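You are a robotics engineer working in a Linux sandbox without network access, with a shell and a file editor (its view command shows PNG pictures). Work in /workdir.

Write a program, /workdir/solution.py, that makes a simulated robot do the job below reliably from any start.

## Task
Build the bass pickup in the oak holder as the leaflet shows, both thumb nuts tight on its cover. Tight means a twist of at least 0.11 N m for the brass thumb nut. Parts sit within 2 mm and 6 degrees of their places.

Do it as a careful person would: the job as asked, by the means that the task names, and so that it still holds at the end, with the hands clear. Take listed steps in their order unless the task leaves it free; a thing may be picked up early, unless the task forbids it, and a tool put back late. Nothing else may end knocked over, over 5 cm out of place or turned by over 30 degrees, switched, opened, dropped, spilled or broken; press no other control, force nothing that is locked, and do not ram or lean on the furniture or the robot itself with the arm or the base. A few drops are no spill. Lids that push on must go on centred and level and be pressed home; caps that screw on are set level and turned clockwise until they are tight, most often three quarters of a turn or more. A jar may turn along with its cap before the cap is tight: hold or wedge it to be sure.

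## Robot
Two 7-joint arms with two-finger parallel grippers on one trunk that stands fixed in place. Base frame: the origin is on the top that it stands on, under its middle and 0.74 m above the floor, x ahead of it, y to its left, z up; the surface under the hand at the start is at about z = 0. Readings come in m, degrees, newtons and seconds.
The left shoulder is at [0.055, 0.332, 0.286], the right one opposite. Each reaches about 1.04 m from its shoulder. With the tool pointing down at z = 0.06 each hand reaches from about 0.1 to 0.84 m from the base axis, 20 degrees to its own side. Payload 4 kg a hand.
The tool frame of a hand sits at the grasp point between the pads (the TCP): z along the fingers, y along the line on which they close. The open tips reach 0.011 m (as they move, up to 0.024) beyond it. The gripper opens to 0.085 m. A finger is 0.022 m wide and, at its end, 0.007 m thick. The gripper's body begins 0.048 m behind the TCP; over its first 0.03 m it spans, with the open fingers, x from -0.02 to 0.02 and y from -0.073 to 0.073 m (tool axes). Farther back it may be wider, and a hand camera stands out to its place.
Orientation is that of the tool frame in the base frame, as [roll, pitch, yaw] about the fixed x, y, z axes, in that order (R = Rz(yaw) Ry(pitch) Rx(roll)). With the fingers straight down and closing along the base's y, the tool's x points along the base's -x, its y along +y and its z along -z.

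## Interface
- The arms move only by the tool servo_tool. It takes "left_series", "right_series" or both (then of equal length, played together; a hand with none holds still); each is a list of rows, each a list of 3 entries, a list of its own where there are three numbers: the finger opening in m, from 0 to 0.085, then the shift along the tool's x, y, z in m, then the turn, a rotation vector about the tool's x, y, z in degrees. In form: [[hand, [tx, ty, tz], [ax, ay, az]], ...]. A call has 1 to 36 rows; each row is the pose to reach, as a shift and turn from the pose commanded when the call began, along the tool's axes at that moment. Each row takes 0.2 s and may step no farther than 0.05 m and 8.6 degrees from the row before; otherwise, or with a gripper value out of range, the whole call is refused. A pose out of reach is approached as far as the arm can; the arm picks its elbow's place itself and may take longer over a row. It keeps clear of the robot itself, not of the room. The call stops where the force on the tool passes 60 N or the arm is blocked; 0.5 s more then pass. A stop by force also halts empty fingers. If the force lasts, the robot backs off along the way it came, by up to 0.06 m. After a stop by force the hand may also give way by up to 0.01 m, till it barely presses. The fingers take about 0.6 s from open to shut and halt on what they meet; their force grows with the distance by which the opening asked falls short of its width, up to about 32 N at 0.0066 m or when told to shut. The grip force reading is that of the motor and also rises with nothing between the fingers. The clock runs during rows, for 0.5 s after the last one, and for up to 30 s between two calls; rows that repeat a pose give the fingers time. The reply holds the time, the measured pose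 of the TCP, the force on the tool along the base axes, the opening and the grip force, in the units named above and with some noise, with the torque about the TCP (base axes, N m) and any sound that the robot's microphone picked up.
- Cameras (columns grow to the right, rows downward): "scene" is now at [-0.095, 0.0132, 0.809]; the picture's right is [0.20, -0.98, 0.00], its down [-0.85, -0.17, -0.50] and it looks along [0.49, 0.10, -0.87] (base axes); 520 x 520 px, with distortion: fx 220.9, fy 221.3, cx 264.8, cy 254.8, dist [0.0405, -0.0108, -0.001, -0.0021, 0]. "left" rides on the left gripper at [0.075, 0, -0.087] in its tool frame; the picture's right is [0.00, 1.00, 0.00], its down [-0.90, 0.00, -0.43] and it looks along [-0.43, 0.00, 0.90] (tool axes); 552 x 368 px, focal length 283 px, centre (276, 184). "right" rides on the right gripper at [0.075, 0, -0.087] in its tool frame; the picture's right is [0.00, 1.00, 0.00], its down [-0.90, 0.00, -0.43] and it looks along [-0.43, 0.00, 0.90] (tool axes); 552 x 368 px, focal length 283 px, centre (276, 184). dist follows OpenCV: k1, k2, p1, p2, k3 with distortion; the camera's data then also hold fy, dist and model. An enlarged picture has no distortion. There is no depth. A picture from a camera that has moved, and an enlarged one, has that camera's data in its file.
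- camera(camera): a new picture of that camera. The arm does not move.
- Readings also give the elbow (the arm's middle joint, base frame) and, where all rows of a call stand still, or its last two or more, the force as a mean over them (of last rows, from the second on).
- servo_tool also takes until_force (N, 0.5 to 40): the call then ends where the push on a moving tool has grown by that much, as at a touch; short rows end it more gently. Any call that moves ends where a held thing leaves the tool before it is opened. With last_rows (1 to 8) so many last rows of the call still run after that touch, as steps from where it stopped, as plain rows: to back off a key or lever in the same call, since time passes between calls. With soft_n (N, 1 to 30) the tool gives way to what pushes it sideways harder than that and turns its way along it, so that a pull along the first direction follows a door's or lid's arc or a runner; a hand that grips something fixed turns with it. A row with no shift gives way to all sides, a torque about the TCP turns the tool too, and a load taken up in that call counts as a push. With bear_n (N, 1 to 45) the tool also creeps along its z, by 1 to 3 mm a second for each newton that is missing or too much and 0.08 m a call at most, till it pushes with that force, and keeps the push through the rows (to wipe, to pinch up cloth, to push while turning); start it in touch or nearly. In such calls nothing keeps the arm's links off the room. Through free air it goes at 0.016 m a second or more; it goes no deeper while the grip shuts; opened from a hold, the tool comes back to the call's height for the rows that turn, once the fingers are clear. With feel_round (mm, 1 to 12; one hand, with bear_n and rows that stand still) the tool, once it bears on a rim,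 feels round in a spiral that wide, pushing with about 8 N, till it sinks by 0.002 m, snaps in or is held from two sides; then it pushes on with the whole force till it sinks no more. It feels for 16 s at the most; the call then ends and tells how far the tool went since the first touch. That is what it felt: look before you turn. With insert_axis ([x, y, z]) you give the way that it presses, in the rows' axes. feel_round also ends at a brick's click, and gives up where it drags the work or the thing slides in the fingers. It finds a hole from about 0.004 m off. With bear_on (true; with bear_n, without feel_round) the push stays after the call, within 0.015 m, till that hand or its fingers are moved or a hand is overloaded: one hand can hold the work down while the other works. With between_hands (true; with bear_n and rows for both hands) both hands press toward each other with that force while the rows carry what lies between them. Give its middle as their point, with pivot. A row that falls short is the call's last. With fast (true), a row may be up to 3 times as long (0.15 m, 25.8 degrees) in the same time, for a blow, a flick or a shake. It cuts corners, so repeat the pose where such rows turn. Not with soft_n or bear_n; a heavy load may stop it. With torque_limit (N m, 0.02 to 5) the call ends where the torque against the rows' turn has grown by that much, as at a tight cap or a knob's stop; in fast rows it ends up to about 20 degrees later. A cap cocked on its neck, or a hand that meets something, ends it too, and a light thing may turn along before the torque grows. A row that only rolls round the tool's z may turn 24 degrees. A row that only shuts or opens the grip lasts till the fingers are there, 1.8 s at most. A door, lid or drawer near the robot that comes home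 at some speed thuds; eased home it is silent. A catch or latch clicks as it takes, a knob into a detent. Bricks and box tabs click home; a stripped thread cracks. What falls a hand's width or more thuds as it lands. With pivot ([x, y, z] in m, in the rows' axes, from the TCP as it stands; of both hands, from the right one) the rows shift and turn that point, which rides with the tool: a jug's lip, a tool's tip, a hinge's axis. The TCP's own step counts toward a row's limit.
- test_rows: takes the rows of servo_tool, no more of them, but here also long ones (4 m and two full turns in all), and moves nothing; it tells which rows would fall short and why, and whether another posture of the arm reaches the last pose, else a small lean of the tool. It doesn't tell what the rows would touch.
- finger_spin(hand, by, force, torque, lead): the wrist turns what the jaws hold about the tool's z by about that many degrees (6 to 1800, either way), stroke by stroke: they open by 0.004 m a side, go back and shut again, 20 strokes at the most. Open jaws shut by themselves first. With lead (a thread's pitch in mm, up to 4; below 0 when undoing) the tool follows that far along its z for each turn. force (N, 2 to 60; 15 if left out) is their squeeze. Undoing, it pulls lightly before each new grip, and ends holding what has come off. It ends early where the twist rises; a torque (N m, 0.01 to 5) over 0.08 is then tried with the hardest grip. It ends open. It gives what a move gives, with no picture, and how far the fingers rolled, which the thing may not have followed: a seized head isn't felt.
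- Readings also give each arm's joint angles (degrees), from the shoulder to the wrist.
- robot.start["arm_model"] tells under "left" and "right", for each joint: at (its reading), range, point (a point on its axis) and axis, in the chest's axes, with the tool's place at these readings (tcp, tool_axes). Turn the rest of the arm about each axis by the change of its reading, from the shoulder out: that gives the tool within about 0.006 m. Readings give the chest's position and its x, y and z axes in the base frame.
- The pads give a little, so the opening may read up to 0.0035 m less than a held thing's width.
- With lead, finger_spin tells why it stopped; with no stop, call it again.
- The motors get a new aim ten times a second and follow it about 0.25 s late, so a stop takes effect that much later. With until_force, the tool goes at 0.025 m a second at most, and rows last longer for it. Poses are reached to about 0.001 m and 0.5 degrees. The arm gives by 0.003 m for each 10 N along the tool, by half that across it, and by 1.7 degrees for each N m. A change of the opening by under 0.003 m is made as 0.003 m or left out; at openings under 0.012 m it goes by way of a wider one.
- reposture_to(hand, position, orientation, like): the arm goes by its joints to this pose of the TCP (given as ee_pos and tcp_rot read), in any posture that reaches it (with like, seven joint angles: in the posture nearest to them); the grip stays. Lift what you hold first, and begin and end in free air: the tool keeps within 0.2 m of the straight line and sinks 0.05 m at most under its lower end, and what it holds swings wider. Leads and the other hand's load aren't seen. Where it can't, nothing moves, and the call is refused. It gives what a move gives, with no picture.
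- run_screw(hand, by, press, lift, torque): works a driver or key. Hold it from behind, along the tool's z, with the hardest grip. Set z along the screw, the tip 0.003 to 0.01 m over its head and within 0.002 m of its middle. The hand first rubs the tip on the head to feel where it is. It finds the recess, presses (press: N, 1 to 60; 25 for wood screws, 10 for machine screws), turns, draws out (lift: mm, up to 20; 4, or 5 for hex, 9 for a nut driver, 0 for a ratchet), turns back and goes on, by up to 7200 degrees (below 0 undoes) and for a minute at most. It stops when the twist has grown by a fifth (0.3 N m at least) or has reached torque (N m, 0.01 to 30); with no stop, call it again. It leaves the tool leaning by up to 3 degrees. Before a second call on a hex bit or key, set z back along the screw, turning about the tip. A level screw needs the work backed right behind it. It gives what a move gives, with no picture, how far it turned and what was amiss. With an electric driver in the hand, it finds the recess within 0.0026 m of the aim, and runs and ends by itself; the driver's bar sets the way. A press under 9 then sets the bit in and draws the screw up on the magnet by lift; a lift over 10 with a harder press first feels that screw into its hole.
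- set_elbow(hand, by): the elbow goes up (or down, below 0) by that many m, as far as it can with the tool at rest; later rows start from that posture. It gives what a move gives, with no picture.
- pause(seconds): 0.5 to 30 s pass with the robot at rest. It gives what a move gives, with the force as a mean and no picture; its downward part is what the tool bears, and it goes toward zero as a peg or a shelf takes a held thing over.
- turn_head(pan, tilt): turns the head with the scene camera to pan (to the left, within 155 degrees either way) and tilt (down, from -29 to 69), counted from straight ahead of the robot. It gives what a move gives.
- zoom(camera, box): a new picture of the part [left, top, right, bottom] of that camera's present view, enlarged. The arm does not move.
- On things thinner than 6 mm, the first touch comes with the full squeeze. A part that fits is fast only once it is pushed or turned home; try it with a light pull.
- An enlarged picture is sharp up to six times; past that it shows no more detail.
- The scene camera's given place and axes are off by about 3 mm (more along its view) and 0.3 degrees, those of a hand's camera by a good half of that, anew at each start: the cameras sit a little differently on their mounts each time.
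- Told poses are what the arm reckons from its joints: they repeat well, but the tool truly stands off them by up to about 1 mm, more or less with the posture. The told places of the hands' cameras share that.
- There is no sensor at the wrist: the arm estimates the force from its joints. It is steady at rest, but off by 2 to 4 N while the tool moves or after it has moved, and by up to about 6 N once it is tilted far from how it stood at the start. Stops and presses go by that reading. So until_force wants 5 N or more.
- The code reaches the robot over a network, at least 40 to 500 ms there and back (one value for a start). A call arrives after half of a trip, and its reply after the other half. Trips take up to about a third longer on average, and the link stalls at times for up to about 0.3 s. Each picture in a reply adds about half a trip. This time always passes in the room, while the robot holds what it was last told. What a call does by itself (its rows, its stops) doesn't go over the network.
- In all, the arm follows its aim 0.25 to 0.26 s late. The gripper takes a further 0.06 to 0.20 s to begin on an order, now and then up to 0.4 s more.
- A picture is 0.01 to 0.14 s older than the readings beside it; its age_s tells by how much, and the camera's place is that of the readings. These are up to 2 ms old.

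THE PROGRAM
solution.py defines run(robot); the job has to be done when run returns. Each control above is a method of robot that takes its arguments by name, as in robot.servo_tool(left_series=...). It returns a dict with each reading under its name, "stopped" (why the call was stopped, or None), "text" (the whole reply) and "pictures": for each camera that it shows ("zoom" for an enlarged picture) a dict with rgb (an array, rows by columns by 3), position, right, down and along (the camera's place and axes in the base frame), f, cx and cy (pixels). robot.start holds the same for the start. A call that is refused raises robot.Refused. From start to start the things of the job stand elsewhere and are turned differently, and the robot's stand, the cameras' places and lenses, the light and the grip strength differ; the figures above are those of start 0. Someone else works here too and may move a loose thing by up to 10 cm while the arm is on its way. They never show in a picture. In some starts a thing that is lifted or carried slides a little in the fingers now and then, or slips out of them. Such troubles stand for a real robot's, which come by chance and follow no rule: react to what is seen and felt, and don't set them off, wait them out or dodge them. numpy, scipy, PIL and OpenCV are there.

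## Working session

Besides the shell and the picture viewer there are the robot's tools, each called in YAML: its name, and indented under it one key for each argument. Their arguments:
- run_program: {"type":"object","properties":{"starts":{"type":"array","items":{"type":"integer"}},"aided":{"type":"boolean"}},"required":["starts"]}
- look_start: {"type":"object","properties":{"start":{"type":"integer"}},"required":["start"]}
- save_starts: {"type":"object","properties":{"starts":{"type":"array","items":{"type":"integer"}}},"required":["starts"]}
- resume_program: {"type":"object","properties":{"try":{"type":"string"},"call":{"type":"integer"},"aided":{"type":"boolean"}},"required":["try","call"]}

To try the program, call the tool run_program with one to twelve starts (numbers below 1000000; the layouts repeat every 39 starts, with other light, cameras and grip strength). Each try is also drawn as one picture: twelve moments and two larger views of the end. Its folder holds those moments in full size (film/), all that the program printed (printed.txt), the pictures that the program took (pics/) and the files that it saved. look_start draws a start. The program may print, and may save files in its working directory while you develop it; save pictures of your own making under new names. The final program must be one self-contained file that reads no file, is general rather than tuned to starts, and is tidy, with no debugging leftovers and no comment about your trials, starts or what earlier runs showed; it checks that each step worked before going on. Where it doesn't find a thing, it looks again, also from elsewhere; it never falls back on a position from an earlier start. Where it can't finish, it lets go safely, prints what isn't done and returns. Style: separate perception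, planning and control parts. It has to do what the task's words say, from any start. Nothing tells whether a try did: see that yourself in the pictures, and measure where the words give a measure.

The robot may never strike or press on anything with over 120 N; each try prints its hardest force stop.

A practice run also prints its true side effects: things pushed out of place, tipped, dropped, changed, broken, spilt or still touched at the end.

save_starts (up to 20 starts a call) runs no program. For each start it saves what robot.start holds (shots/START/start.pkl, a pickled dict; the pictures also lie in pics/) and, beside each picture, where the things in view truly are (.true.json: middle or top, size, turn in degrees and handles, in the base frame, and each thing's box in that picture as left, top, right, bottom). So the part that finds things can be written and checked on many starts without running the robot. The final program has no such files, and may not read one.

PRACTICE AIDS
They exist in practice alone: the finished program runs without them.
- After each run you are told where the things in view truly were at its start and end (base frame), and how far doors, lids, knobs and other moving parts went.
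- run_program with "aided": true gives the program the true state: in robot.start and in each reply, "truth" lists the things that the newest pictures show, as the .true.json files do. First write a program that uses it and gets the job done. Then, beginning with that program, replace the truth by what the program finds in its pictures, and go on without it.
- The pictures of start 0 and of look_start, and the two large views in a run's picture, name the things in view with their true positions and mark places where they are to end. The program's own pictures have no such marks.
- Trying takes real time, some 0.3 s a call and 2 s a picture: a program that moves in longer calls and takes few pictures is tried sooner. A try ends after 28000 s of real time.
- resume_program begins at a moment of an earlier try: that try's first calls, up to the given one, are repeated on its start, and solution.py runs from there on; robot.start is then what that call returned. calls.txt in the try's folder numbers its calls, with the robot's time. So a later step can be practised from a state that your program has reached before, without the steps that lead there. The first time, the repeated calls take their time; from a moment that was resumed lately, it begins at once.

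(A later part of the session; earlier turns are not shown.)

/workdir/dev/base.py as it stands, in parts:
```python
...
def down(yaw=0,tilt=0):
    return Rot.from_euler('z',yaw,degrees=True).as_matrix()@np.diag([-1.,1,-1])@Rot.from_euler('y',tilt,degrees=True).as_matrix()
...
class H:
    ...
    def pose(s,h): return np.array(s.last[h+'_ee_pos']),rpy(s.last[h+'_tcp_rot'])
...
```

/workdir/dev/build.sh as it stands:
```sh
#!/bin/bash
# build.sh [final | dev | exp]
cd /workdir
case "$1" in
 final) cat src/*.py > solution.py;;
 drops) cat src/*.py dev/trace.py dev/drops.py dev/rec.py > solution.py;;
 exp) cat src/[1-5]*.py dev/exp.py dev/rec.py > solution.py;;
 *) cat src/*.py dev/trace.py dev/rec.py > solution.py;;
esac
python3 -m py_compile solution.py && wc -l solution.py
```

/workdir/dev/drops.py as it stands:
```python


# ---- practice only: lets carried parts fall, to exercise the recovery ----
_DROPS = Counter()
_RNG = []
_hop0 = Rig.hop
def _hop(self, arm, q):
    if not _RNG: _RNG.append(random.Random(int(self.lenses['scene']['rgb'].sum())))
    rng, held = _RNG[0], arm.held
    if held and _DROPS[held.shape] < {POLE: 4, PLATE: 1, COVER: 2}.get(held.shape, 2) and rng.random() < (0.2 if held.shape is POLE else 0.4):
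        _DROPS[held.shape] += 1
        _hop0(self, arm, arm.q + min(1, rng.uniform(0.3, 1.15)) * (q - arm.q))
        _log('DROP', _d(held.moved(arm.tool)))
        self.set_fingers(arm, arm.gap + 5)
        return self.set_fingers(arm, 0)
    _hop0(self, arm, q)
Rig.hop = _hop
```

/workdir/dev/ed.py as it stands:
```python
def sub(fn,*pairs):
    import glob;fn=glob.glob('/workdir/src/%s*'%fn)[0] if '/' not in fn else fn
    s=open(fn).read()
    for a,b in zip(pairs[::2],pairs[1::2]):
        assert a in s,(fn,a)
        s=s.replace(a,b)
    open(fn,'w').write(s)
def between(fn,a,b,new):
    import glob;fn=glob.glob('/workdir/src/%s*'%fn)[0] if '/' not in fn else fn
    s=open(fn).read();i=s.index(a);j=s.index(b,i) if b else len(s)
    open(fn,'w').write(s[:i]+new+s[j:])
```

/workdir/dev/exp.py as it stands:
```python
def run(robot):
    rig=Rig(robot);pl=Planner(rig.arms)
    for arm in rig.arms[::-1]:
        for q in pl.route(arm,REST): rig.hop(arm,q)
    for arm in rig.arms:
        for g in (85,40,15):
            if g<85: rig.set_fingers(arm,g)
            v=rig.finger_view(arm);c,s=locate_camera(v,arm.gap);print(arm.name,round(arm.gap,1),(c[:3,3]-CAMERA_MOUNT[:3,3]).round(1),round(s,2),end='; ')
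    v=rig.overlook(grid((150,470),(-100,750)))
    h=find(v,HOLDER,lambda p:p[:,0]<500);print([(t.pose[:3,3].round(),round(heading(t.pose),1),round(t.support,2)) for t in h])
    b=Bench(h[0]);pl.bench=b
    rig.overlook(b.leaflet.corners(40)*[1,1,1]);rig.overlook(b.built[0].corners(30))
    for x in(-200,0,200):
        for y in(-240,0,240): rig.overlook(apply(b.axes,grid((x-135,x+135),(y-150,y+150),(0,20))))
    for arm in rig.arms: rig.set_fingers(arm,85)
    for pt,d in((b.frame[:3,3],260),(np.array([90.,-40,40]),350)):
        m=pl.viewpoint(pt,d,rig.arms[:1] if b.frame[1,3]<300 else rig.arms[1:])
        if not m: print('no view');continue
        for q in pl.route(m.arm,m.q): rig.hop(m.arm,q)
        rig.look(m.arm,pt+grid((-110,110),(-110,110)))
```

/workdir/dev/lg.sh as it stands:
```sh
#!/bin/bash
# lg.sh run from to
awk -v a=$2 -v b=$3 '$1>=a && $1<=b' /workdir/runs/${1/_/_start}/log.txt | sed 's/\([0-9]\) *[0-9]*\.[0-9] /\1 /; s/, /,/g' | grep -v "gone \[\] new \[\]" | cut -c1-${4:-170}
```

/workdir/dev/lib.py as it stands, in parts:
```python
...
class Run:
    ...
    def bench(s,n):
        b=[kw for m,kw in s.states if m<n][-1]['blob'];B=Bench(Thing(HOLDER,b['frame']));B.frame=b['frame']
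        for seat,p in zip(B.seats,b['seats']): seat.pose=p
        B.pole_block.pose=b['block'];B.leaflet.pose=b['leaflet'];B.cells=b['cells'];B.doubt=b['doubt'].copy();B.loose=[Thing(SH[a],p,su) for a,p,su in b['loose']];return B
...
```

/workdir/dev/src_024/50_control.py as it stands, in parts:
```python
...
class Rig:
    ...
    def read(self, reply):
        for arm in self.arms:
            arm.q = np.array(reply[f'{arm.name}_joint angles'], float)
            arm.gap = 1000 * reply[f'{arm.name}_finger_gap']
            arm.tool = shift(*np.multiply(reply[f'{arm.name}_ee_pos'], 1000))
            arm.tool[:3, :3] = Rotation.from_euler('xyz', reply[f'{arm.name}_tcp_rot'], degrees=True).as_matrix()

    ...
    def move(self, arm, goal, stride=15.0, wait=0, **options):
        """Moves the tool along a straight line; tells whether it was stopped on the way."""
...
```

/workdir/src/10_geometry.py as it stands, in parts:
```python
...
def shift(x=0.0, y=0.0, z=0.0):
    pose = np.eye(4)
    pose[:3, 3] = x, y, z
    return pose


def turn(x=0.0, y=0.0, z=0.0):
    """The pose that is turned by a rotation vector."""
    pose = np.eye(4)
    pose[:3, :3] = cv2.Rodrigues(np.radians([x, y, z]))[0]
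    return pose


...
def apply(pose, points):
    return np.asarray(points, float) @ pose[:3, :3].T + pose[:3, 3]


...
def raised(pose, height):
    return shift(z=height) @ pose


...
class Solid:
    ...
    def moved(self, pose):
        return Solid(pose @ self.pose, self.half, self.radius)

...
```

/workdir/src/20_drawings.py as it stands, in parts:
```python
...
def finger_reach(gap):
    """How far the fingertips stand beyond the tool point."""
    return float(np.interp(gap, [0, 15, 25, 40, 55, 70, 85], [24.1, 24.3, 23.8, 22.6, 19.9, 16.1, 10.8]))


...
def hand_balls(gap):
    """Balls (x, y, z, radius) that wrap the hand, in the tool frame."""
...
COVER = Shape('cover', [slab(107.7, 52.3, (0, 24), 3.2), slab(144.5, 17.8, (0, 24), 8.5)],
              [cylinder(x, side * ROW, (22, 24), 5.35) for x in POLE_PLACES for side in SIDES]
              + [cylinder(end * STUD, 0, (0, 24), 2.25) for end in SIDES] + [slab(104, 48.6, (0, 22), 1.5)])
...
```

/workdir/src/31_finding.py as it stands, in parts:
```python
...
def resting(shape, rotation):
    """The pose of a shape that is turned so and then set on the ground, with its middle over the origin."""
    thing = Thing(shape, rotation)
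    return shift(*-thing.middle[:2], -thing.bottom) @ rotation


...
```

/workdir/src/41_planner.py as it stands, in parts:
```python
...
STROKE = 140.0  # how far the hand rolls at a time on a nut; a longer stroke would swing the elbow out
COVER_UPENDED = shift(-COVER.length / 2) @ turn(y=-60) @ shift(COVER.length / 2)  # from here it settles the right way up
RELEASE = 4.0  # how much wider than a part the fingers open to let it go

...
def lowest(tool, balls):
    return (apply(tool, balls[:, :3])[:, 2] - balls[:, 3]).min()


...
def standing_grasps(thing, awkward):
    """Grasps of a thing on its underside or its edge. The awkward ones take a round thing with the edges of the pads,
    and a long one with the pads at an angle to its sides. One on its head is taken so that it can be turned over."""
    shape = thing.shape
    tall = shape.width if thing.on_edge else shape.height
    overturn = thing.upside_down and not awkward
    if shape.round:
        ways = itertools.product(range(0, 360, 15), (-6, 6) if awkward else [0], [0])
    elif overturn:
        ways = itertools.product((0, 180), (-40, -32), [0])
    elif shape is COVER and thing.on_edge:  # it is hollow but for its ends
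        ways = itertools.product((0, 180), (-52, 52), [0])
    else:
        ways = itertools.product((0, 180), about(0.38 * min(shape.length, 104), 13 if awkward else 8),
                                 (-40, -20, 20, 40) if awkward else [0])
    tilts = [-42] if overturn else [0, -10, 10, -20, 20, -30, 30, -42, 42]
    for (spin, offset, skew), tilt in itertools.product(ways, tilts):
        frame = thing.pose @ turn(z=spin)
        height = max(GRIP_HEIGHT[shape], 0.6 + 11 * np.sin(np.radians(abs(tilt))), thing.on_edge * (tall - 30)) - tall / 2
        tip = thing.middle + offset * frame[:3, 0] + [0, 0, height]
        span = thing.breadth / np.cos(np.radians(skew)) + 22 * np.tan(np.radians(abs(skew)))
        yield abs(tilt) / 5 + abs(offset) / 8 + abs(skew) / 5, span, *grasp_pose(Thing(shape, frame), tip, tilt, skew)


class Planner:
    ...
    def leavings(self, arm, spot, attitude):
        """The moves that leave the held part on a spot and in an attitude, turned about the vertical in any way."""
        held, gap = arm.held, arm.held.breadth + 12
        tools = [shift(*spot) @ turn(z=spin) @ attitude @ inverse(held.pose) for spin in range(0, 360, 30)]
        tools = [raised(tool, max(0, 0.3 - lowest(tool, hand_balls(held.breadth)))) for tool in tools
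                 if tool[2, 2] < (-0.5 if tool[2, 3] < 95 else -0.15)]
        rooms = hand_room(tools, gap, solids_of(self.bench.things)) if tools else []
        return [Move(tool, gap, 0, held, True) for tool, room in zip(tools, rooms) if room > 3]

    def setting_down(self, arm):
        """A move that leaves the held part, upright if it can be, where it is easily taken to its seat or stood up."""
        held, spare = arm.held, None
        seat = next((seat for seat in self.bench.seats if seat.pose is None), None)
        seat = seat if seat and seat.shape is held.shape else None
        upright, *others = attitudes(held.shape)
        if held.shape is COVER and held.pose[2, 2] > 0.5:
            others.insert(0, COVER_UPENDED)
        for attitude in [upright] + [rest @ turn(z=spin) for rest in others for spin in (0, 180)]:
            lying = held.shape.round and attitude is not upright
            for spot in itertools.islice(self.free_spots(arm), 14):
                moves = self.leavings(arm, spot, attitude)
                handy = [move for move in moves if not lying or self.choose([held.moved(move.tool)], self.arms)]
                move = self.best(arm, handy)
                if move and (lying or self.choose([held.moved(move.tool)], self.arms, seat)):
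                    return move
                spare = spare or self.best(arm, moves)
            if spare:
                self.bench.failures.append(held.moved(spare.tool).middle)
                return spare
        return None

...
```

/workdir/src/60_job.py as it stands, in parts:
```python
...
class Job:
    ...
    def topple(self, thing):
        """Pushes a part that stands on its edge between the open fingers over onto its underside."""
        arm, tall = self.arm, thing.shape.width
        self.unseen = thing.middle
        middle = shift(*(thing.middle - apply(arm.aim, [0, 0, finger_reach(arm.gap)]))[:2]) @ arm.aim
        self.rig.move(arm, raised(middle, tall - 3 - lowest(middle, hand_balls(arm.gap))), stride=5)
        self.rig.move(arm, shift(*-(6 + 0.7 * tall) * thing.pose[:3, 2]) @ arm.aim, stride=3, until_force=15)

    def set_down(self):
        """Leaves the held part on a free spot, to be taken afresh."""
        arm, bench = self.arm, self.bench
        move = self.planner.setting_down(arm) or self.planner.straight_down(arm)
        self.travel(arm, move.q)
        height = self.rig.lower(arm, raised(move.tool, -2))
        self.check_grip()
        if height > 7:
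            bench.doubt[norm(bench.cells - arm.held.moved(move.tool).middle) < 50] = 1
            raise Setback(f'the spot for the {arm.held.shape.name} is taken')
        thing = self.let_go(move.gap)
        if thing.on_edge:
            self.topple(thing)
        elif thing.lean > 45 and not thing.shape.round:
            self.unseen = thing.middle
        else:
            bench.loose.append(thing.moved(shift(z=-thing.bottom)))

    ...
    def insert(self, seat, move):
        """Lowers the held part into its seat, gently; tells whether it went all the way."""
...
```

```bash
cd /workdir; dev/lg.sh 028_36 0 200 170 | grep -v "register\|remeasure\|held\|attempt" | head -60;  python3 dev/resume.py 024_33 504 "cover" 16
```

```text
   0 fetching [coil@[443.5,154.8,6.9] h57 up1.00 s0.72,Move(left [443.5,154.8,31.3] tilt0 yaw57 gap39 c1.0)]
   2 observe gone [] new ['coil@[345.7,200.1,24.3] h111 up-0.10 s1.08']
   2 fetching [coil@[443.4,155.0,6.9] h57 up1.00 s0.81,Move(left [443.4,155.0,31.3] tilt0 yaw57 gap39 c0.6)]
   4 lower -0.1 err [-0.1 -0. ] z 31.2
   8 bring [far coil] -> Move(left [346.3,79.4,63.0] tilt-1 yaw90 gap27 c0.3)
  10 lower -0.4 err [-0.1 -0.1] z 79.1
  13 lower 0.6 err [ 0.1 -0.9] z 62.7
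  13 insert far coil True
  18 inspect True [0.2,-0.0,0.1,-0.1,-0.1,0.0] s0.79
  18 fetching [coil@[345.7,200.1,24.3] h111 up-0.10 s1.08,Move(left [345.7,200.1,44.5] tilt0 yaw-69 gap30 c2.4)]
  20 fetching [coil@[345.8,199.3,25.7] h111 up-0.06 s0.96,Move(left [345.8,199.3,46.0] tilt0 yaw-69 gap30 c1.4)]
  22 lower -0.3 err [-0.2  0. ] z 45.7
  24 bring [near coil] -> None
  24 setting_down Move(left [159.2,-147.4,31.0] tilt-16 yaw-29 gap26 c3.4)
  26 lower 5.1 err [-0.2 -0.3] z 34.1
  29 topple [coil@[154.5,-143.5,14.7] h-30 up-0.00 s1.00] -> None
  33 look_at [[154.5,-143.5,14.7],210] -> view
  33 observe gone [] new ['coil@[154.7,-143.3,11.5] h150 up0.00 s1.02']
  33 fetching [coil@[154.7,-143.3,11.5] h150 up0.00 s1.02,Move(left [154.7,-143.3,31.8] tilt0 yaw-30 gap30 c1.6)]
  35 fetching [coil@[154.5,-143.1,11.5] h150 up-0.00 s0.91,Move(left [154.5,-143.1,31.8] tilt0 yaw-30 gap30 c1.3)]
  37 lower 0.1 err [-0.1  0.2] z 31.9
  39 bring [near coil] -> None
  39 setting_down Move(left [215.0,-123.4,31.8] tilt-0 yaw-30 gap26 c0.3)
  41 lower 2.1 err [-0.1 -0.8] z 31.9
  44 topple [coil@[214.8,-124.2,11.6] h-30 up-0.00 s1.00] -> None
  48 look_at [[214.8,-124.2,11.6],210] -> view
  48 observe gone [] new ['coil@[206.7,-137.9,12.4] h150 up-0.05 s1.02']
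  48 fetching [coil@[206.7,-137.9,12.4] h150 up-0.05 s1.02,Move(left [206.7,-137.9,32.7] tilt0 yaw-30 gap30 c0.1)]
  50 fetching [coil@[206.5,-137.3,11.5] h150 up-0.00 s1.00,Move(left [206.5,-137.3,31.8] tilt0 yaw-30 gap30 c0.0)]
  52 lower -0.7 err [-0.2 -0. ] z 31.1
  54 bring [near coil] -> None
  54 setting_down Move(left [174.8,-63.5,31.8] tilt-0 yaw-30 gap26 c0.6)
  56 lower 2.0 err [-0.2  0.1] z 31.8
  59 topple [coil@[174.6,-63.3,11.4] h-30 up-0.00 s1.00] -> None
  63 look_at [[174.6,-63.3,11.4],210] -> view
  63 observe gone [] new ['coil@[167.3,-77.4,12.1] h150 up-0.05 s0.98']
  63 fetching [coil@[167.3,-77.4,12.1] h150 up-0.05 s0.98,Move(left [167.3,-77.4,32.3] tilt0 yaw-30 gap30 c0.1)]
  65 fetching [coil@[167.3,-77.2,11.5] h150 up-0.00 s1.01,Move(left [167.3,-77.2,31.8] tilt0 yaw-30 gap30 c0.0)]
  67 lower -0.2 err [0.1 0.5] z 31.6
  69 bring [near coil] -> None
  69 setting_down Move(left [95.0,-123.8,31.8] tilt-0 yaw-60 gap26 c0.5)
  71 lower 2.1 err [ 0.1 -0.1] z 31.9
  74 topple [coil@[95.1,-124.0,11.6] h-60 up-0.00 s1.00] -> None
  78 look_at [[95.1,-124.0,11.6],210] -> view
  78 observe gone [] new ['coil@[81.3,-131.9,11.5] h120 up-0.00 s0.87']
  78 fetching [coil@[81.3,-131.9,11.5] h120 up-0.00 s0.87,Move(left [77.3,-125.0,31.8] tilt0 yaw-60 gap30 c1.1)]
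  80 fetching [coil@[81.0,-131.4,12.3] h120 up0.01 s1.03,Move(left [77.0,-124.5,32.3] tilt0 yaw-60 gap30 c1.0)]
  82 lower -0.6 err [0.1 0.5] z 31.7
  84 bring [near coil] -> None
  84 setting_down Move(left [31.5,-117.7,31.8] tilt-2 yaw-60 gap26 c0.7)
  86 lower 2.2 err [-1.1 -0.7] z 32.0
  89 topple [coil@[35.1,-123.6,11.9] h-60 up0.00 s1.00] -> None
  93 look_at [[35.1,-123.6,11.9],210] -> view
  93 observe gone [] new ['coil@[23.5,-131.8,11.5] h120 up-0.00 s0.80']
  93 fetching [coil@[23.5,-131.8,11.5] h120 up-0.00 s0.80,Move(left [19.5,-124.9,31.8] tilt0 yaw-60 gap30 c1.6)]
  95 fetching [coil@[23.3,-131.1,12.0] h120 up0.00 s1.03,Move(left [19.4,-124.2,32.0] tilt0 yaw-60 gap30 c1.2)]
  97 lower 0.4 err [-0.2  0.1] z 32.4
  99 bring [near coil] -> None
  99 setting_down Move(left [188.4,0.2,31.8] tilt-2 yaw-30 gap26 c2.4)
 102 lower 2.0 err [-0.3 -0.5] z 31.8
2347 solution.py
state at 504 cover
```

resume_program:
  try: "024_start33"
  call: 504
  aided: true

```text
start 33: the program ran to its end; ended at 1330 s after 79 calls; force stops 0; side effects: none; picture: runs/029_start33/film.png
truly, at the start (base frame, m): pickup base plate middle [0.288, 0.033, 0.019], turned 53.0 degrees; bar magnet middle [0.239, 0.176, 0.003], turned 23.0 degrees; bar magnet middle [0.478, 0.401, 0.003], turned -78.0 degrees; wound coil middle [0.476, 0.55, 0.007], turned -96.0 degrees; steel pole middle [0.416, 0.545, 0.01], turned 143.0 degrees; steel pole middle [0.373, 0.427, 0.01], turned -3.0 degrees; steel pole middle [0.404, 0.39, 0.01], turned -4.0 degrees; steel pole middle [0.459, 0.328, 0.01], turned 8.0 degrees; pickup cover middle [0.445, 0.198, 0.012], turned -68.0 degrees; burnt valve middle [0.296, -0.151, 0.063], turned -105.0 degrees; output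 valve middle [0.242, -0.151, 0.063], turned -62.0 degrees; pickup leaflet middle [0.617, 0.293, 0.133], turned -90.0 degrees; burnt valve middle [0.296, -0.215, 0.063], turned -55.0 degrees; scrap tray middle [0.429, -0.181, 0.015], turned -90.0 degrees; pole block middle [0.259, 0.492, 0.006], turned -90.0 degrees; output valve middle [0.242, -0.215, 0.063], turned -122.0 degrees
truly, at the end (base frame, m): pickup base plate middle [0.334, 0.278, 0.035], turned 90.0 degrees; wound coil middle [0.322, 0.277, 0.035], turned -90.0 degrees; wound coil middle [0.347, 0.278, 0.035], turned -90.0 degrees; steel pole middle [0.322, 0.277, 0.037], turned 98.0 degrees; steel pole middle [0.322, 0.295, 0.037], turned -125.0 degrees; steel pole middle [0.347, 0.296, 0.037], turned 123.0 degrees; steel pole middle [0.347, 0.277, 0.037], turned -34.0 degrees; steel pole middle [0.323, 0.313, 0.037], turned -78.0 degrees; steel pole middle [0.347, 0.241, 0.037], turned -101.0 degrees; steel pole middle [0.347, 0.314, 0.037], turned 34.0 degrees; steel pole middle [0.347, 0.26, 0.037], turned -20.0 degrees; steel pole middle [0.322, 0.241, 0.037], turned -169.0 degrees; steel pole middle [0.322, 0.259, 0.037], turned 124.0 degrees; pickup cover middle [0.334, 0.278, 0.033], turned 90.0 degrees; brass thumb nut middle [0.327, 0.417, 0.006], turned 114.0 degrees; brass thumb nut middle [0.172, 0.102, 0.006], turned 176.0 degrees
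undone ['right thumb nut', 'left thumb nut'] ['53 the left arm was stopped on its way', '53 the cover has slipped out of the fingers']
real time 83 cpu 21
```

```bash
cd /workdir; dev/lg.sh 029_33 0 200 170 | grep -v "register\|remeasure\|held\|attempt" | head -40
```

```text
   3 look_at [[194.2,115.5,8.0]] -> view
   5 look_at [[513.5,257.1,8.0]] -> view
   5 observe gone [] new ['cover@[397.4,258.2,26.2] h-89 up-0.01 s0.79']
   5 fetching [cover@[397.4,258.2,26.2] h-89 up-0.01 s0.79,Move(left [398.7,206.2,46.6] tilt0 yaw91 gap33 c8.6)]
   7 fetching [cover@[397.3,258.0,26.1] h-89 up-0.01 s0.86,Move(left [398.4,206.0,46.5] tilt0 yaw91 gap33 c8.4)]
   9 lower 0.1 err [-0.2  0.3] z 46.6
  11 bring [cover] -> None
  11 setting_down Move(left [368.6,11.2,46.1] tilt0 yaw60 gap36 c1.1)
  13 lower 2.5 err [-0.1 -0.6] z 46.6
  16 topple [cover@[394.2,55.8,26.4] h60 up-0.00 s1.00] -> None
  20 look_at [[394.2,55.8,26.4],210] -> view
  22 look_at [[494.0,157.0,8.0]] -> view
  24 look_at [[54.8,-5.2,8.0]] -> view
  26 look_at [[493.1,337.0,8.0]] -> view
  28 look_at [[212.4,475.6,8.0]] -> view
  31 look_at [[554.6,37.3,8.0]] -> view
  31 observe gone [] new ['cover@[423.3,40.9,12.4] h-120 up-1.00 s0.62']
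  31 fetching [cover@[423.3,40.9,12.4] h-120 up-1.00 s0.62,Move(left [423.3,40.9,29.8] tilt0 yaw40 gap80 c4.4)]
  33 fetching [cover@[422.5,40.9,12.4] h-120 up-1.00 s0.42,Move(left [422.5,40.9,29.8] tilt0 yaw40 gap80 c4.0)]
  35 lower -0.4 err [0.4 0.1] z 29.4
  37 bring [cover] -> None
  37 setting_down Move(left [334.8,36.2,29.4] tilt-1 yaw30 gap64 c0.5)
  39 lower 3.4 err [-0.1 -0.1] z 30.8
  42 fetching [cover@[334.5,36.1,12.1] h-150 up-1.00 s1.00,Move(left [288.1,9.2,24.3] tilt-42 yaw-150 gap68 c17.9)]
  45 fetching [cover@[334.5,36.1,12.1] h-150 up-1.00 s1.00,Move(left [288.1,9.2,24.3] tilt-42 yaw-150 gap68 c16.3)]
  47 lower -0.3 err [0.1 0.1] z 24.0
  49 bring [cover] -> None
  49 setting_down Move(left [266.6,31.3,109.0] tilt78 yaw-150 gap64 c4.1)
  53 !! SETBACK cover the left arm was stopped on its way
  53 !! SETBACK cover the cover has slipped out of the fingers
  56 look_at [[215.6,28.4,20.0],210] -> view
  56 observe gone [] new ['cover@[242.6,106.5,12.3] h75 up1.00 s0.80']
  56 fetching [cover@[242.6,106.5,12.3] h75 up1.00 s0.80,Move(right [242.6,106.5,29.7] tilt0 yaw75 gap68 c2.9)]
  61 fetching [cover@[242.1,106.1,12.0] h75 up1.00 s0.83,Move(right [242.1,106.1,29.4] tilt0 yaw75 gap68 c1.8)]
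  63 lower 0.2 err [ 0.1 -0. ] z 29.6
  67 bring [cover] -> Move(right [334.1,276.9,56.5] tilt1 yaw90 gap56 c0.6)
  69 lower 0.6 err [ 0.3 -0.6] z 94.1
  72 lower 0.5 err [ 0.  -0.8] z 56.0
  72 insert cover True
  77 inspect True [0.2,0.2,-0.5,-0.0,0.1,0.2] s0.43
```

```bash
cd /workdir; cat > /tmp/e.py <<'EOF'
exec(open('/workdir/dev/ed.py').read())
between('60','    def topple','    def set_down','''    def topple(self, thing):
        """Pushes a part that stands on its edge between the open fingers over onto its underside.
        The finger rises as it pushes, since its rubber would hold the part down."""
        arm, push = self.arm, 6 + 1.3 * thing.breadth
        self.unseen = thing.middle
        start = shift(*(thing.middle - apply(arm.aim, [0, 0, finger_reach(arm.gap)]))[:2]) @ arm.aim
        height = np.hypot(thing.shape.width, thing.breadth) - 1 - 0.45 * push
        start = raised(start, height - lowest(start, hand_balls(arm.gap)))
        self.rig.move(arm, start, stride=5)
        self.rig.move(arm, shift(*push * ([0, 0, 0.45] - thing.pose[:3, 2])) @ start, stride=3, until_force=15)

''')
EOF
python3 /tmp/e.py; python3 dev/resume.py 024_10 231 "near coil" 16
```

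```text
2350 solution.py
state at 229 near coil
```

resume_program:
  try: "024_start10"
  call: 229
  aided: true

```text
start 10: the program ran to its end; ended at 750 s after 99 calls; force stops 0; side effects: none; picture: runs/030_start10/film.png
truly, at the start (base frame, m): pickup base plate middle [0.215, -0.141, 0.019], turned -83.0 degrees; bar magnet middle [0.315, -0.111, 0.003], turned 66.0 degrees; wound coil middle [0.389, 0.167, 0.007], turned 88.0 degrees; bar magnet middle [0.392, -0.084, 0.003], turned -122.0 degrees; wound coil middle [0.225, 0.066, 0.007], turned 95.0 degrees; steel pole middle [0.157, 0.174, 0.01], turned 7.0 degrees; steel pole middle [0.265, 0.179, 0.01], turned 83.0 degrees; steel pole middle [0.189, 0.311, 0.01], turned 133.0 degrees; steel pole middle [0.514, 0.339, 0.01], turned -77.0 degrees; steel pole middle [0.173, 0.13, 0.01], turned 23.0 degrees; steel pole middle [0.407, 0.349, 0.01], turned 169.0 degrees; steel pole middle [0.474, 0.366, 0.01], turned 95.0 degrees; steel pole middle [0.434, 0.029, 0.01], turned -16.0 degrees; steel pole middle [0.408, 0.247, 0.01], turned -62.0 degrees; pickup cover middle [0.466, 0.131, 0.012], turned -86.0 degrees; brass thumb nut middle [0.27, 0.101, 0.006], turned 109.0 degrees
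truly, at the end (base frame, m): pickup base plate middle [0.335, 0.077, 0.035], turned -90.0 degrees; bar magnet middle [0.322, 0.076, 0.024], turned 90.0 degrees; wound coil middle [0.347, 0.076, 0.035], turned 90.0 degrees; bar magnet middle [0.347, 0.076, 0.024], turned -90.0 degrees; wound coil middle [0.185, -0.099, 0.011], turned 32.0 degrees; steel pole middle [0.157, 0.174, 0.01], turned 7.0 degrees; steel pole middle [0.265, 0.179, 0.01], turned 83.0 degrees; steel pole middle [0.107, 0.012, 0.01], turned -23.0 degrees; steel pole middle [0.189, 0.311, 0.01], turned 133.0 degrees; steel pole middle [0.514, 0.339, 0.01], turned -77.0 degrees; steel pole middle [0.173, 0.13, 0.01], turned 23.0 degrees; steel pole middle [0.407, 0.349, 0.01], turned 169.0 degrees; steel pole middle [0.474, 0.366, 0.01], turned 95.0 degrees; steel pole middle [0.434, 0.029, 0.01], turned -16.0 degrees; steel pole middle [0.408, 0.247, 0.01], turned -62.0 degrees; pickup cover middle [0.466, 0.131, 0.012], turned -86.0 degrees
undone ['near coil', 'far pole 1', 'far pole 2'] ['16 no coil is to be found']
real time 88 cpu 30
```

```bash
cd /workdir; dev/lg.sh 030_10 0 200 150 | grep -v "register\|remeasure\|held\|attempt" | head -30
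```

```text
   2 look_at [[254.4,-222.6,8.0]] -> view
   4 look_at [[474.2,-42.3,8.0]] -> view
   6 look_at [[54.1,-22.9,8.0]] -> view
   8 look_at [[554.3,-162.2,8.0]] -> view
  10 look_at [[274.1,-2.6,8.0]] -> view
  12 look_at [[573.7,297.8,8.0]] -> view
  16 look_at [[534.1,17.8,8.0]] -> view
  16 !! SETBACK near coil no coil is to be found
  18 inspect False [-0.3,-1.1,1.3,-1.3,1.3,-0.7] s0.11
  20 inspect False [-0.8,-1.5,1.3,-2.7,-0.2,0.1] s0.15
  22 look_at [[322.2,76.0,28.3],210] -> view
  24 look_at [[254.1,-22.6,8.0]] -> view
  24 observe gone [] new ['coil@[320.1,-181.9,11.5] h60 up0.00 s0.82','pole@[277.4,234.6,16.7] h-2 up0.10 s0.64']
  24 fetching [coil@[320.1,-181.9,11.5] h60 up0.00 s0.82,Move(left [320.1,-181.9,31.8] tilt0 yaw-120 gap30 c0.6)]
  26 fetching [coil@[319.8,-181.4,11.5] h60 up0.00 s0.95,Move(left [319.8,-181.4,31.8] tilt0 yaw-120 gap30 c0.0)]
  28 lower -0.8 err [ 0.2 -0.4] z 31.0
  30 bring [near coil] -> None
  30 setting_down Move(left [314.3,-162.5,31.8] tilt-0 yaw-120 gap26 c0.2)
  32 lower 1.4 err [ 0.4 -0.4] z 31.2
  35 topple [coil@[314.8,-162.8,9.2] h-120 up0.00 s1.00] -> None
  39 look_at [[314.8,-162.8,9.2],210] -> view
  39 observe gone [] new ['coil@[307.1,-158.3,11.5] h61 up-0.00 s0.76']
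  39 fetching [coil@[307.1,-158.3,11.5] h61 up-0.00 s0.76,Move(left [307.1,-158.3,31.8] tilt0 yaw-119 gap30 c1.3)]
  41 fetching [coil@[307.3,-158.1,11.5] h61 up-0.00 s0.98,Move(left [307.3,-158.1,31.7] tilt0 yaw-119 gap30 c1.3)]
  43 lower -0.4 err [ 0.7 -0. ] z 31.3
  45 bring [near coil] -> None
  45 setting_down Move(left [254.3,-162.6,31.8] tilt-0 yaw-120 gap26 c0.3)
  47 lower 1.9 err [ 0.3 -0.9] z 31.7
  50 topple [coil@[254.6,-163.5,11.3] h-120 up-0.00 s1.00] -> None
  54 look_at [[254.6,-163.5,11.3],210] -> view
```

```bash
cd /workdir; cat > /tmp/e.py <<'EOF'
exec(open('/workdir/dev/ed.py').read())
between('60','    def topple','    def set_down','')
between('60','        if thing.on_edge:','    def aim','''        if thing.shape.round or thing.lean < 30:
            bench.loose.append(thing.moved(shift(z=-thing.bottom)))
        else:
            self.unseen = thing.middle
            self.rig.move(arm, arm.aim @ shift(z=-35), stride=5)  # it leans on a finger until that is drawn back

''')
sub('41',"COVER_UPENDED = shift(-COVER.length / 2) @ turn(y=-60) @ shift(COVER.length / 2)  # from here it settles the right way up\n","",
"""        if held.shape is COVER and held.pose[2, 2] > 0.5:
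            others.insert(0, COVER_UPENDED)
""","""        if not held.shape.round:
            others.insert(0, resting(held.shape, turn(y=-60) if held.pose[2, 2] > 0.5 else turn(x=45)))
""",
'''"""A move that leaves the held part, upright if it can be, where it is easily taken to its seat or stood up."""''',
'''"""A move that leaves the held part, upright if it can be, where it is easily taken to its seat or stood up.
        A long part that is held on its edge or its head is leaned so far that it settles the right way up."""''',
"thing.on_edge * (tall - 30))","thing.on_edge * min(tall - 10, 22))",
"0.3 - lowest(tool, hand_balls(held.breadth))","0.3 - lowest(tool, np.vstack([hand_balls(held.breadth), hand_balls(gap)]))")
EOF
python3 /tmp/e.py; python3 dev/resume.py 030_10 26 "near coil" 12 2>&1 | tail -3
```

```text
2338 solution.py
state at 22 near coil
```

```bash
cd /workdir; python3 dev/resume.py 024_10 231 "near coil" 12 "job.unseen=np.array([320,-181,20.])" 2>&1 | tail -3
```

```text
2338 solution.py
state at 229 near coil
```

resume_program:
  try: "024_start10"
  call: 229

```text
start 10: the program crashed; ended at 553 s after 0 calls; force stops 0; side effects: none; picture: runs/031_start10/film.png
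truly, at the start (base frame, m): pickup base plate middle [0.215, -0.141, 0.019], turned -83.0 degrees; bar magnet middle [0.315, -0.111, 0.003], turned 66.0 degrees; wound coil middle [0.389, 0.167, 0.007], turned 88.0 degrees; bar magnet middle [0.392, -0.084, 0.003], turned -122.0 degrees; wound coil middle [0.225, 0.066, 0.007], turned 95.0 degrees; steel pole middle [0.157, 0.174, 0.01], turned 7.0 degrees; steel pole middle [0.265, 0.179, 0.01], turned 83.0 degrees; steel pole middle [0.189, 0.311, 0.01], turned 133.0 degrees; steel pole middle [0.514, 0.339, 0.01], turned -77.0 degrees; steel pole middle [0.173, 0.13, 0.01], turned 23.0 degrees; steel pole middle [0.407, 0.349, 0.01], turned 169.0 degrees; steel pole middle [0.474, 0.366, 0.01], turned 95.0 degrees; steel pole middle [0.434, 0.029, 0.01], turned -16.0 degrees; steel pole middle [0.408, 0.247, 0.01], turned -62.0 degrees; pickup cover middle [0.466, 0.131, 0.012], turned -86.0 degrees; brass thumb nut middle [0.27, 0.101, 0.006], turned 109.0 degrees
truly, at the end (base frame, m): pickup base plate middle [0.335, 0.077, 0.035], turned -90.0 degrees; bar magnet middle [0.322, 0.076, 0.024], turned 90.0 degrees; wound coil middle [0.347, 0.076, 0.035], turned 90.0 degrees; wound coil middle [0.32, -0.181, 0.011], turned 60.0 degrees; steel pole middle [0.434, 0.029, 0.01], turned -16.0 degrees; pickup cover middle [0.466, 0.131, 0.012], turned -86.0 degrees; burnt valve middle [0.296, -0.351, 0.063], turned -105.0 degrees; output valve middle [0.242, -0.351, 0.063], turned -62.0 degrees; valve block middle [0.269, -0.383, 0.012], turned -90.0 degrees; scrap tray middle [0.429, -0.381, 0.015], turned -90.0 degrees; burnt valve middle [0.296, -0.415, 0.063], turned -55.0 degrees; output valve middle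 [0.242, -0.415, 0.063], turned -122.0 degrees; pickup leaflet middle [0.62, 0.079, 0.133], turned -90.0 degrees; shield can middle [0.304, -0.567, 0.101], turned -90.0 degrees; preamp valve middle [0.304, -0.615, 0.099], turned -90.0 degrees
Traceback (most recent call last):
  File "solution.py", line 2279, in <module>
    _wrap(Job, 'topple')
    ~~~~~^^^^^^^^^^^^^^^
  File "solution.py", line 2251, in _wrap
    fn = getattr(cls, name)
AttributeError: type object 'Job' has no attribute 'topple'
```

```bash
cd /workdir; dev/lg.sh 031_10 0 200 150 | grep -v "register\|remeasure\|held\|attempt" | head -24; python3 dev/resume.py 024_33 504 "cover" 16
```

```text
2338 solution.py
state at 504 cover
```

resume_program:
  try: "024_start33"
  call: 504

```text
start 33: the program crashed; ended at 1136 s after 0 calls; force stops 0; side effects: none; picture: runs/032_start33/film.png
truly, at the start (base frame, m): pickup base plate middle [0.288, 0.033, 0.019], turned 53.0 degrees; bar magnet middle [0.239, 0.176, 0.003], turned 23.0 degrees; bar magnet middle [0.478, 0.401, 0.003], turned -78.0 degrees; wound coil middle [0.476, 0.55, 0.007], turned -96.0 degrees; steel pole middle [0.416, 0.545, 0.01], turned 143.0 degrees; steel pole middle [0.373, 0.427, 0.01], turned -3.0 degrees; steel pole middle [0.404, 0.39, 0.01], turned -4.0 degrees; steel pole middle [0.459, 0.328, 0.01], turned 8.0 degrees; pickup cover middle [0.445, 0.198, 0.012], turned -68.0 degrees; burnt valve middle [0.296, -0.151, 0.063], turned -105.0 degrees; output valve middle [0.242, -0.151, 0.063], turned -62.0 degrees; pickup leaflet middle [0.617, 0.293, 0.133], turned -90.0 degrees; burnt valve middle [0.296, -0.215, 0.063], turned -55.0 degrees; scrap tray middle [0.429, -0.181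, 0.015], turned -90.0 degrees; pole block middle [0.259, 0.492, 0.006], turned -90.0 degrees; output valve middle [0.242, -0.215, 0.063], turned -122.0 degrees
truly, at the end (base frame, m): pickup base plate middle [0.335, 0.277, 0.035], turned 90.0 degrees; wound coil middle [0.323, 0.276, 0.035], turned -90.0 degrees; wound coil middle [0.347, 0.277, 0.035], turned -90.0 degrees; steel pole middle [0.323, 0.276, 0.037], turned 98.0 degrees; steel pole middle [0.323, 0.294, 0.037], turned -125.0 degrees; steel pole middle [0.347, 0.295, 0.037], turned 123.0 degrees; steel pole middle [0.347, 0.276, 0.037], turned -34.0 degrees; steel pole middle [0.323, 0.312, 0.037], turned -78.0 degrees; steel pole middle [0.347, 0.24, 0.037], turned -101.0 degrees; steel pole middle [0.347, 0.313, 0.037], turned 34.0 degrees; steel pole middle [0.347, 0.259, 0.037], turned -20.0 degrees; steel pole middle [0.322, 0.24, 0.037], turned -169.0 degrees; steel pole middle [0.323, 0.258, 0.037], turned 124.0 degrees; pickup cover middle [0.397, 0.259, 0.026], turned -89.0 degrees; brass thumb nut middle [0.172, 0.102, 0.006], turned 176.0 degrees; pickup leaflet middle [0.617, 0.293, 0.133], turned -90.0 degrees
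Traceback (most recent call last):
  File "solution.py", line 2279, in <module>
    _wrap(Job, 'topple')
    ~~~~~^^^^^^^^^^^^^^^
  File "solution.py", line 2251, in _wrap
    fn = getattr(cls, name)
AttributeError: type object 'Job' has no attribute 'topple'
```

```bash
cd /workdir; dev/lg.sh 032_33 0 200 150 | grep -v "register\|remeasure\|held\|attempt" | head -34
```

```text
(no output)
```

```bash
cd /workdir && cat dev/trace.py && wc src/*.py && cat dev/build.sh && cat dev/resume.py
```

```text
# ---- development trace (not part of the final program) ----
_LOG = open('log.txt', 'w')
_T0 = [0]
def _log(*a):
    import time
    print('%4d %5.1f' % (REC.n, time.process_time()), *a, file=_LOG, flush=True)
def _tw(P): return np.r_[P[:3, 3], rotation_vector(P)].round(1).tolist()
def _d(x):
    if isinstance(x, Thing): return '%s@%s h%.0f up%.2f s%.2f' % (x.shape.name, x.middle.round(1).tolist(), heading(x.pose), x.pose[2, 2], x.support)
    if isinstance(x, Move): return 'Move(%s %s tilt%.0f yaw%.0f gap%.0f c%.1f%s)' % (x.arm and x.arm.name, x.tool[:3, 3].round(1).tolist(), np.degrees(np.arcsin(x.tool[2, 0])), heading(x.tool), x.gap, x.cost, '' if x.stroke is None else ' stroke %s' % x.stroke[:2].round())
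    if isinstance(x, (Seat, Shape, Arm)): return x.name
    if isinstance(x, (list, tuple)): return '[' + ', '.join(_d(y) for y in x[:3]) + ']'
    if isinstance(x, np.ndarray): return str(_tw(x) if x.shape == (4, 4) else x.round(1).tolist()) if x.size <= 16 else ''
    if isinstance(x, View): return 'view'
    return '%.2f' % x if isinstance(x, float) else str(x)
def _wrap(cls, name, after=None, before=None):
    fn = getattr(cls, name)
    def w(self, *a, **k):
        state = before(self, *a) if before else None
        try: r = fn(self, *a, **k)
        except Setback as e:
            if name == 'attempt': _log('!! SETBACK', a[0].name, e); _SB.append('%d %s' % (REC.n, e))
            raise
        _log(name, after(self, r, state, *a) if after else _d(a) + ' -> ' + _d(r))
        return r
    setattr(cls, name, w)
_SB = []
def _snap(self, *a):
    b = self.bench
    REC.note('state', seat=a[0].name, blob=_dump(self))
def _dump(job):
    b = job.bench
    return dict(frame=b.frame, seats=[s.pose for s in b.seats], block=b.pole_block.pose, leaflet=b.leaflet.pose, cells=b.cells, doubt=b.doubt,
                loose=[(t.shape.name, t.pose, t.support) for t in b.loose], arm=job.arm.name, tight=[s.name for s in job.tight],
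                arms={a.name: (a.camera, a.asked_gap, a.aim, a.held and (a.held.shape.name, a.held.pose)) for a in job.rig.arms})
_wrap(Job, 'attempt', lambda s, r, st, seat: '== ' + seat.name + (' done' if seat.pose is not None else ' open'), _snap)
_wrap(Job, 'survey', lambda s, r, st: str(_tw(s.bench.frame)) + ' leaflet %.2f block %.2f ' % (s.bench.leaflet.support, s.bench.pole_block.support) + str({k.name: sum(t.shape is k for t in s.bench.loose) for k in KIT}))
_wrap(Planner, 'fetching', lambda s, r, st, *a: _d(r))
_wrap(Planner, 'setting_down', lambda s, r, st, *a: _d(r))
_wrap(Job, 'drag'); _wrap(Job, 'look_at'); _wrap(Job, 'bring')
_wrap(Rig, 'lower', lambda s, r, st, arm, goal: '%.1f err %s z %.1f' % (r, (arm.tool - goal)[:2, 3].round(1), arm.tool[2, 3]))
_wrap(Job, 'insert', lambda s, r, st, seat, m: '%s %s' % (seat.name, r))
_wrap(Rig, 'spin', lambda s, r, st, arm, *a: '%s %s %s' % (r[:60], arm.tool[:3, 3].round(1), arm.q.round()))
_wrap(Planner, 'screwing', lambda s, r, st, *a: _d(r) + str(r and r.q.round()))
_wrap(Job, 'topple')
_wrap(Bench, 'register', lambda s, r, st, *a: 's%.2f d=%s' % (_LAST[0], _tw(inverse(st) @ s.frame)), lambda s, *a: s.frame)
_wrap(Bench, 'remeasure', lambda s, r, st, v, seat: '%s off=%s' % (seat.name, _tw(inverse(seat.host.pose @ seat.place) @ seat.pose) if seat.host else ''))
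_wrap(Bench, 'observe', lambda s, r, st, v: 'gone %s new %s' % ([_d(t) for t in st if t not in s.loose], [_d(t) for t in s.loose if t not in st]), lambda s, v: list(s.loose))
_wrap(Bench, 'inspect', lambda s, r, st, v, seat: '%s %s s%.2f' % (r[1], _tw(inverse(s.target(seat)) @ r[0].pose), r[0].support))
_LAST = [None, None]
_fit = fit
def fit(view, shape, *a, **k):
    r = _fit(view, shape, *a, **k)
    import sys
    f = sys._getframe(1)
    if f.f_code.co_name == 'inspect': _LAST[1] = '%s s%.2f' % (_tw(inverse(f.f_locals['expected'].pose) @ r.pose), r.support)
    if f.f_code.co_name == 'register': _LAST[0] = r.support
    if f.f_code.co_name in ('inspect', 'register', 'measure_held'): REC.note('fit', by=f.f_code.co_name, camera=view.pose, shape=shape.name, pose=r.pose, support=r.support)
    return r
_mh = measure_held
def measure_held(view, tool, held):
    r = _mh(view, tool, held)
    _log('held', _tw(inverse(held.pose) @ r.pose), 's%.2f' % r.support)
    return r
_run0 = run
def run(robot):
    _run0(robot)
    print('setbacks: %d' % len(_SB))
   187    841   6366 src/10_geometry.py
   215   1471  10287 src/20_drawings.py
   229   1748  13672 src/30_perception.py
   404   2758  21532 src/31_finding.py
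   271   1836  14253 src/40_kinematics.py
   410   3310  25448 src/41_planner.py
   123    657   6084 src/50_control.py
   393   1894  17812 src/60_job.py
  2232  14515 115454 total
#!/bin/bash
# build.sh [final | dev | exp]
cd /workdir
case "$1" in
 final) cat src/*.py > solution.py;;
 drops) cat src/*.py dev/trace.py dev/drops.py dev/rec.py > solution.py;;
 exp) cat src/[1-5]*.py dev/exp.py dev/rec.py > solution.py;;
 *) cat src/*.py dev/trace.py dev/rec.py > solution.py;;
esac
python3 -m py_compile solution.py && wc -l solution.py
# resume.py run call [action]  -> builds solution.py that goes on from the state noted at/before that call
from lib import *
import subprocess
name,n=sys.argv[1],int(sys.argv[2]);R=Run(name);m,st=[(m,kw) for m,kw in R.states if m<=n][-1];print('state at',m,st['seat'])
b=dict(st['blob'],anchor=R.states[0][1]['blob']['frame'],lenses={k:{a:(np.zeros(pic({'pictures':{'zoom':p}})['rgb'].shape[:2]+(0,)) if a=='rgb' else v) for a,v in p.items()} for k,p in R.calls[0][2]['pictures'].items()},model=R.calls[0][2]['arm_model'],q0=R.calls[0][2])
b.pop('q0')
subprocess.run('dev/build.sh dev',shell=True);s=open('solution.py').read()
code='''
import base64,pickle as _p,zlib
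_B=_p.loads(zlib.decompress(base64.b64decode(%r)))
def _resumed(robot):
    robot.start=dict(robot.start,arm_model=_B['model'],pictures=_B['lenses'])
    job=Job(robot);SH={s.name:s for s in KIT};b=_B
    B=job.bench=job.planner.bench=Bench(Thing(HOLDER,b['anchor']));B.frame=b['frame']
    for seat,p in zip(B.seats,b['seats']): seat.pose=p
    B.pole_block.pose=b['block'];B.leaflet.pose=b['leaflet'];B.cells=b['cells'];B.doubt=b['doubt'].copy();B.loose=[Thing(SH[a],p,su) for a,p,su in b['loose']]
    job.tight={s for s in B.seats if s.name in b['tight']}
    for a in job.rig.arms:
        a.camera,a.asked_gap,aim,held=b['arms'][a.name];a.held=held and Thing(SH[held[0]],held[1])
        if a.name==b['arm']: job.arm=a
    arm=job.arm
    try:
        %s
        for seat in B.seats[1:]: 
            if job.done(seat): continue
            for _ in range(%d):
                try: job.attempt(seat)
                except Setback: pass
                if job.done(seat): break
            else: break
            if seat.name==%r: break
    finally: job.finish()
    print('undone',job.undone()[:3],_SB[:5])
_run=_resumed
'''%(__import__('base64').b64encode(__import__('zlib').compress(pickle.dumps(b))),sys.argv[5] if len(sys.argv)>5 else 'pass',int(sys.argv[4]) if len(sys.argv)>4 else 12,sys.argv[3] if len(sys.argv)>3 else '')
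open('solution.py','w').write(s+code)
```

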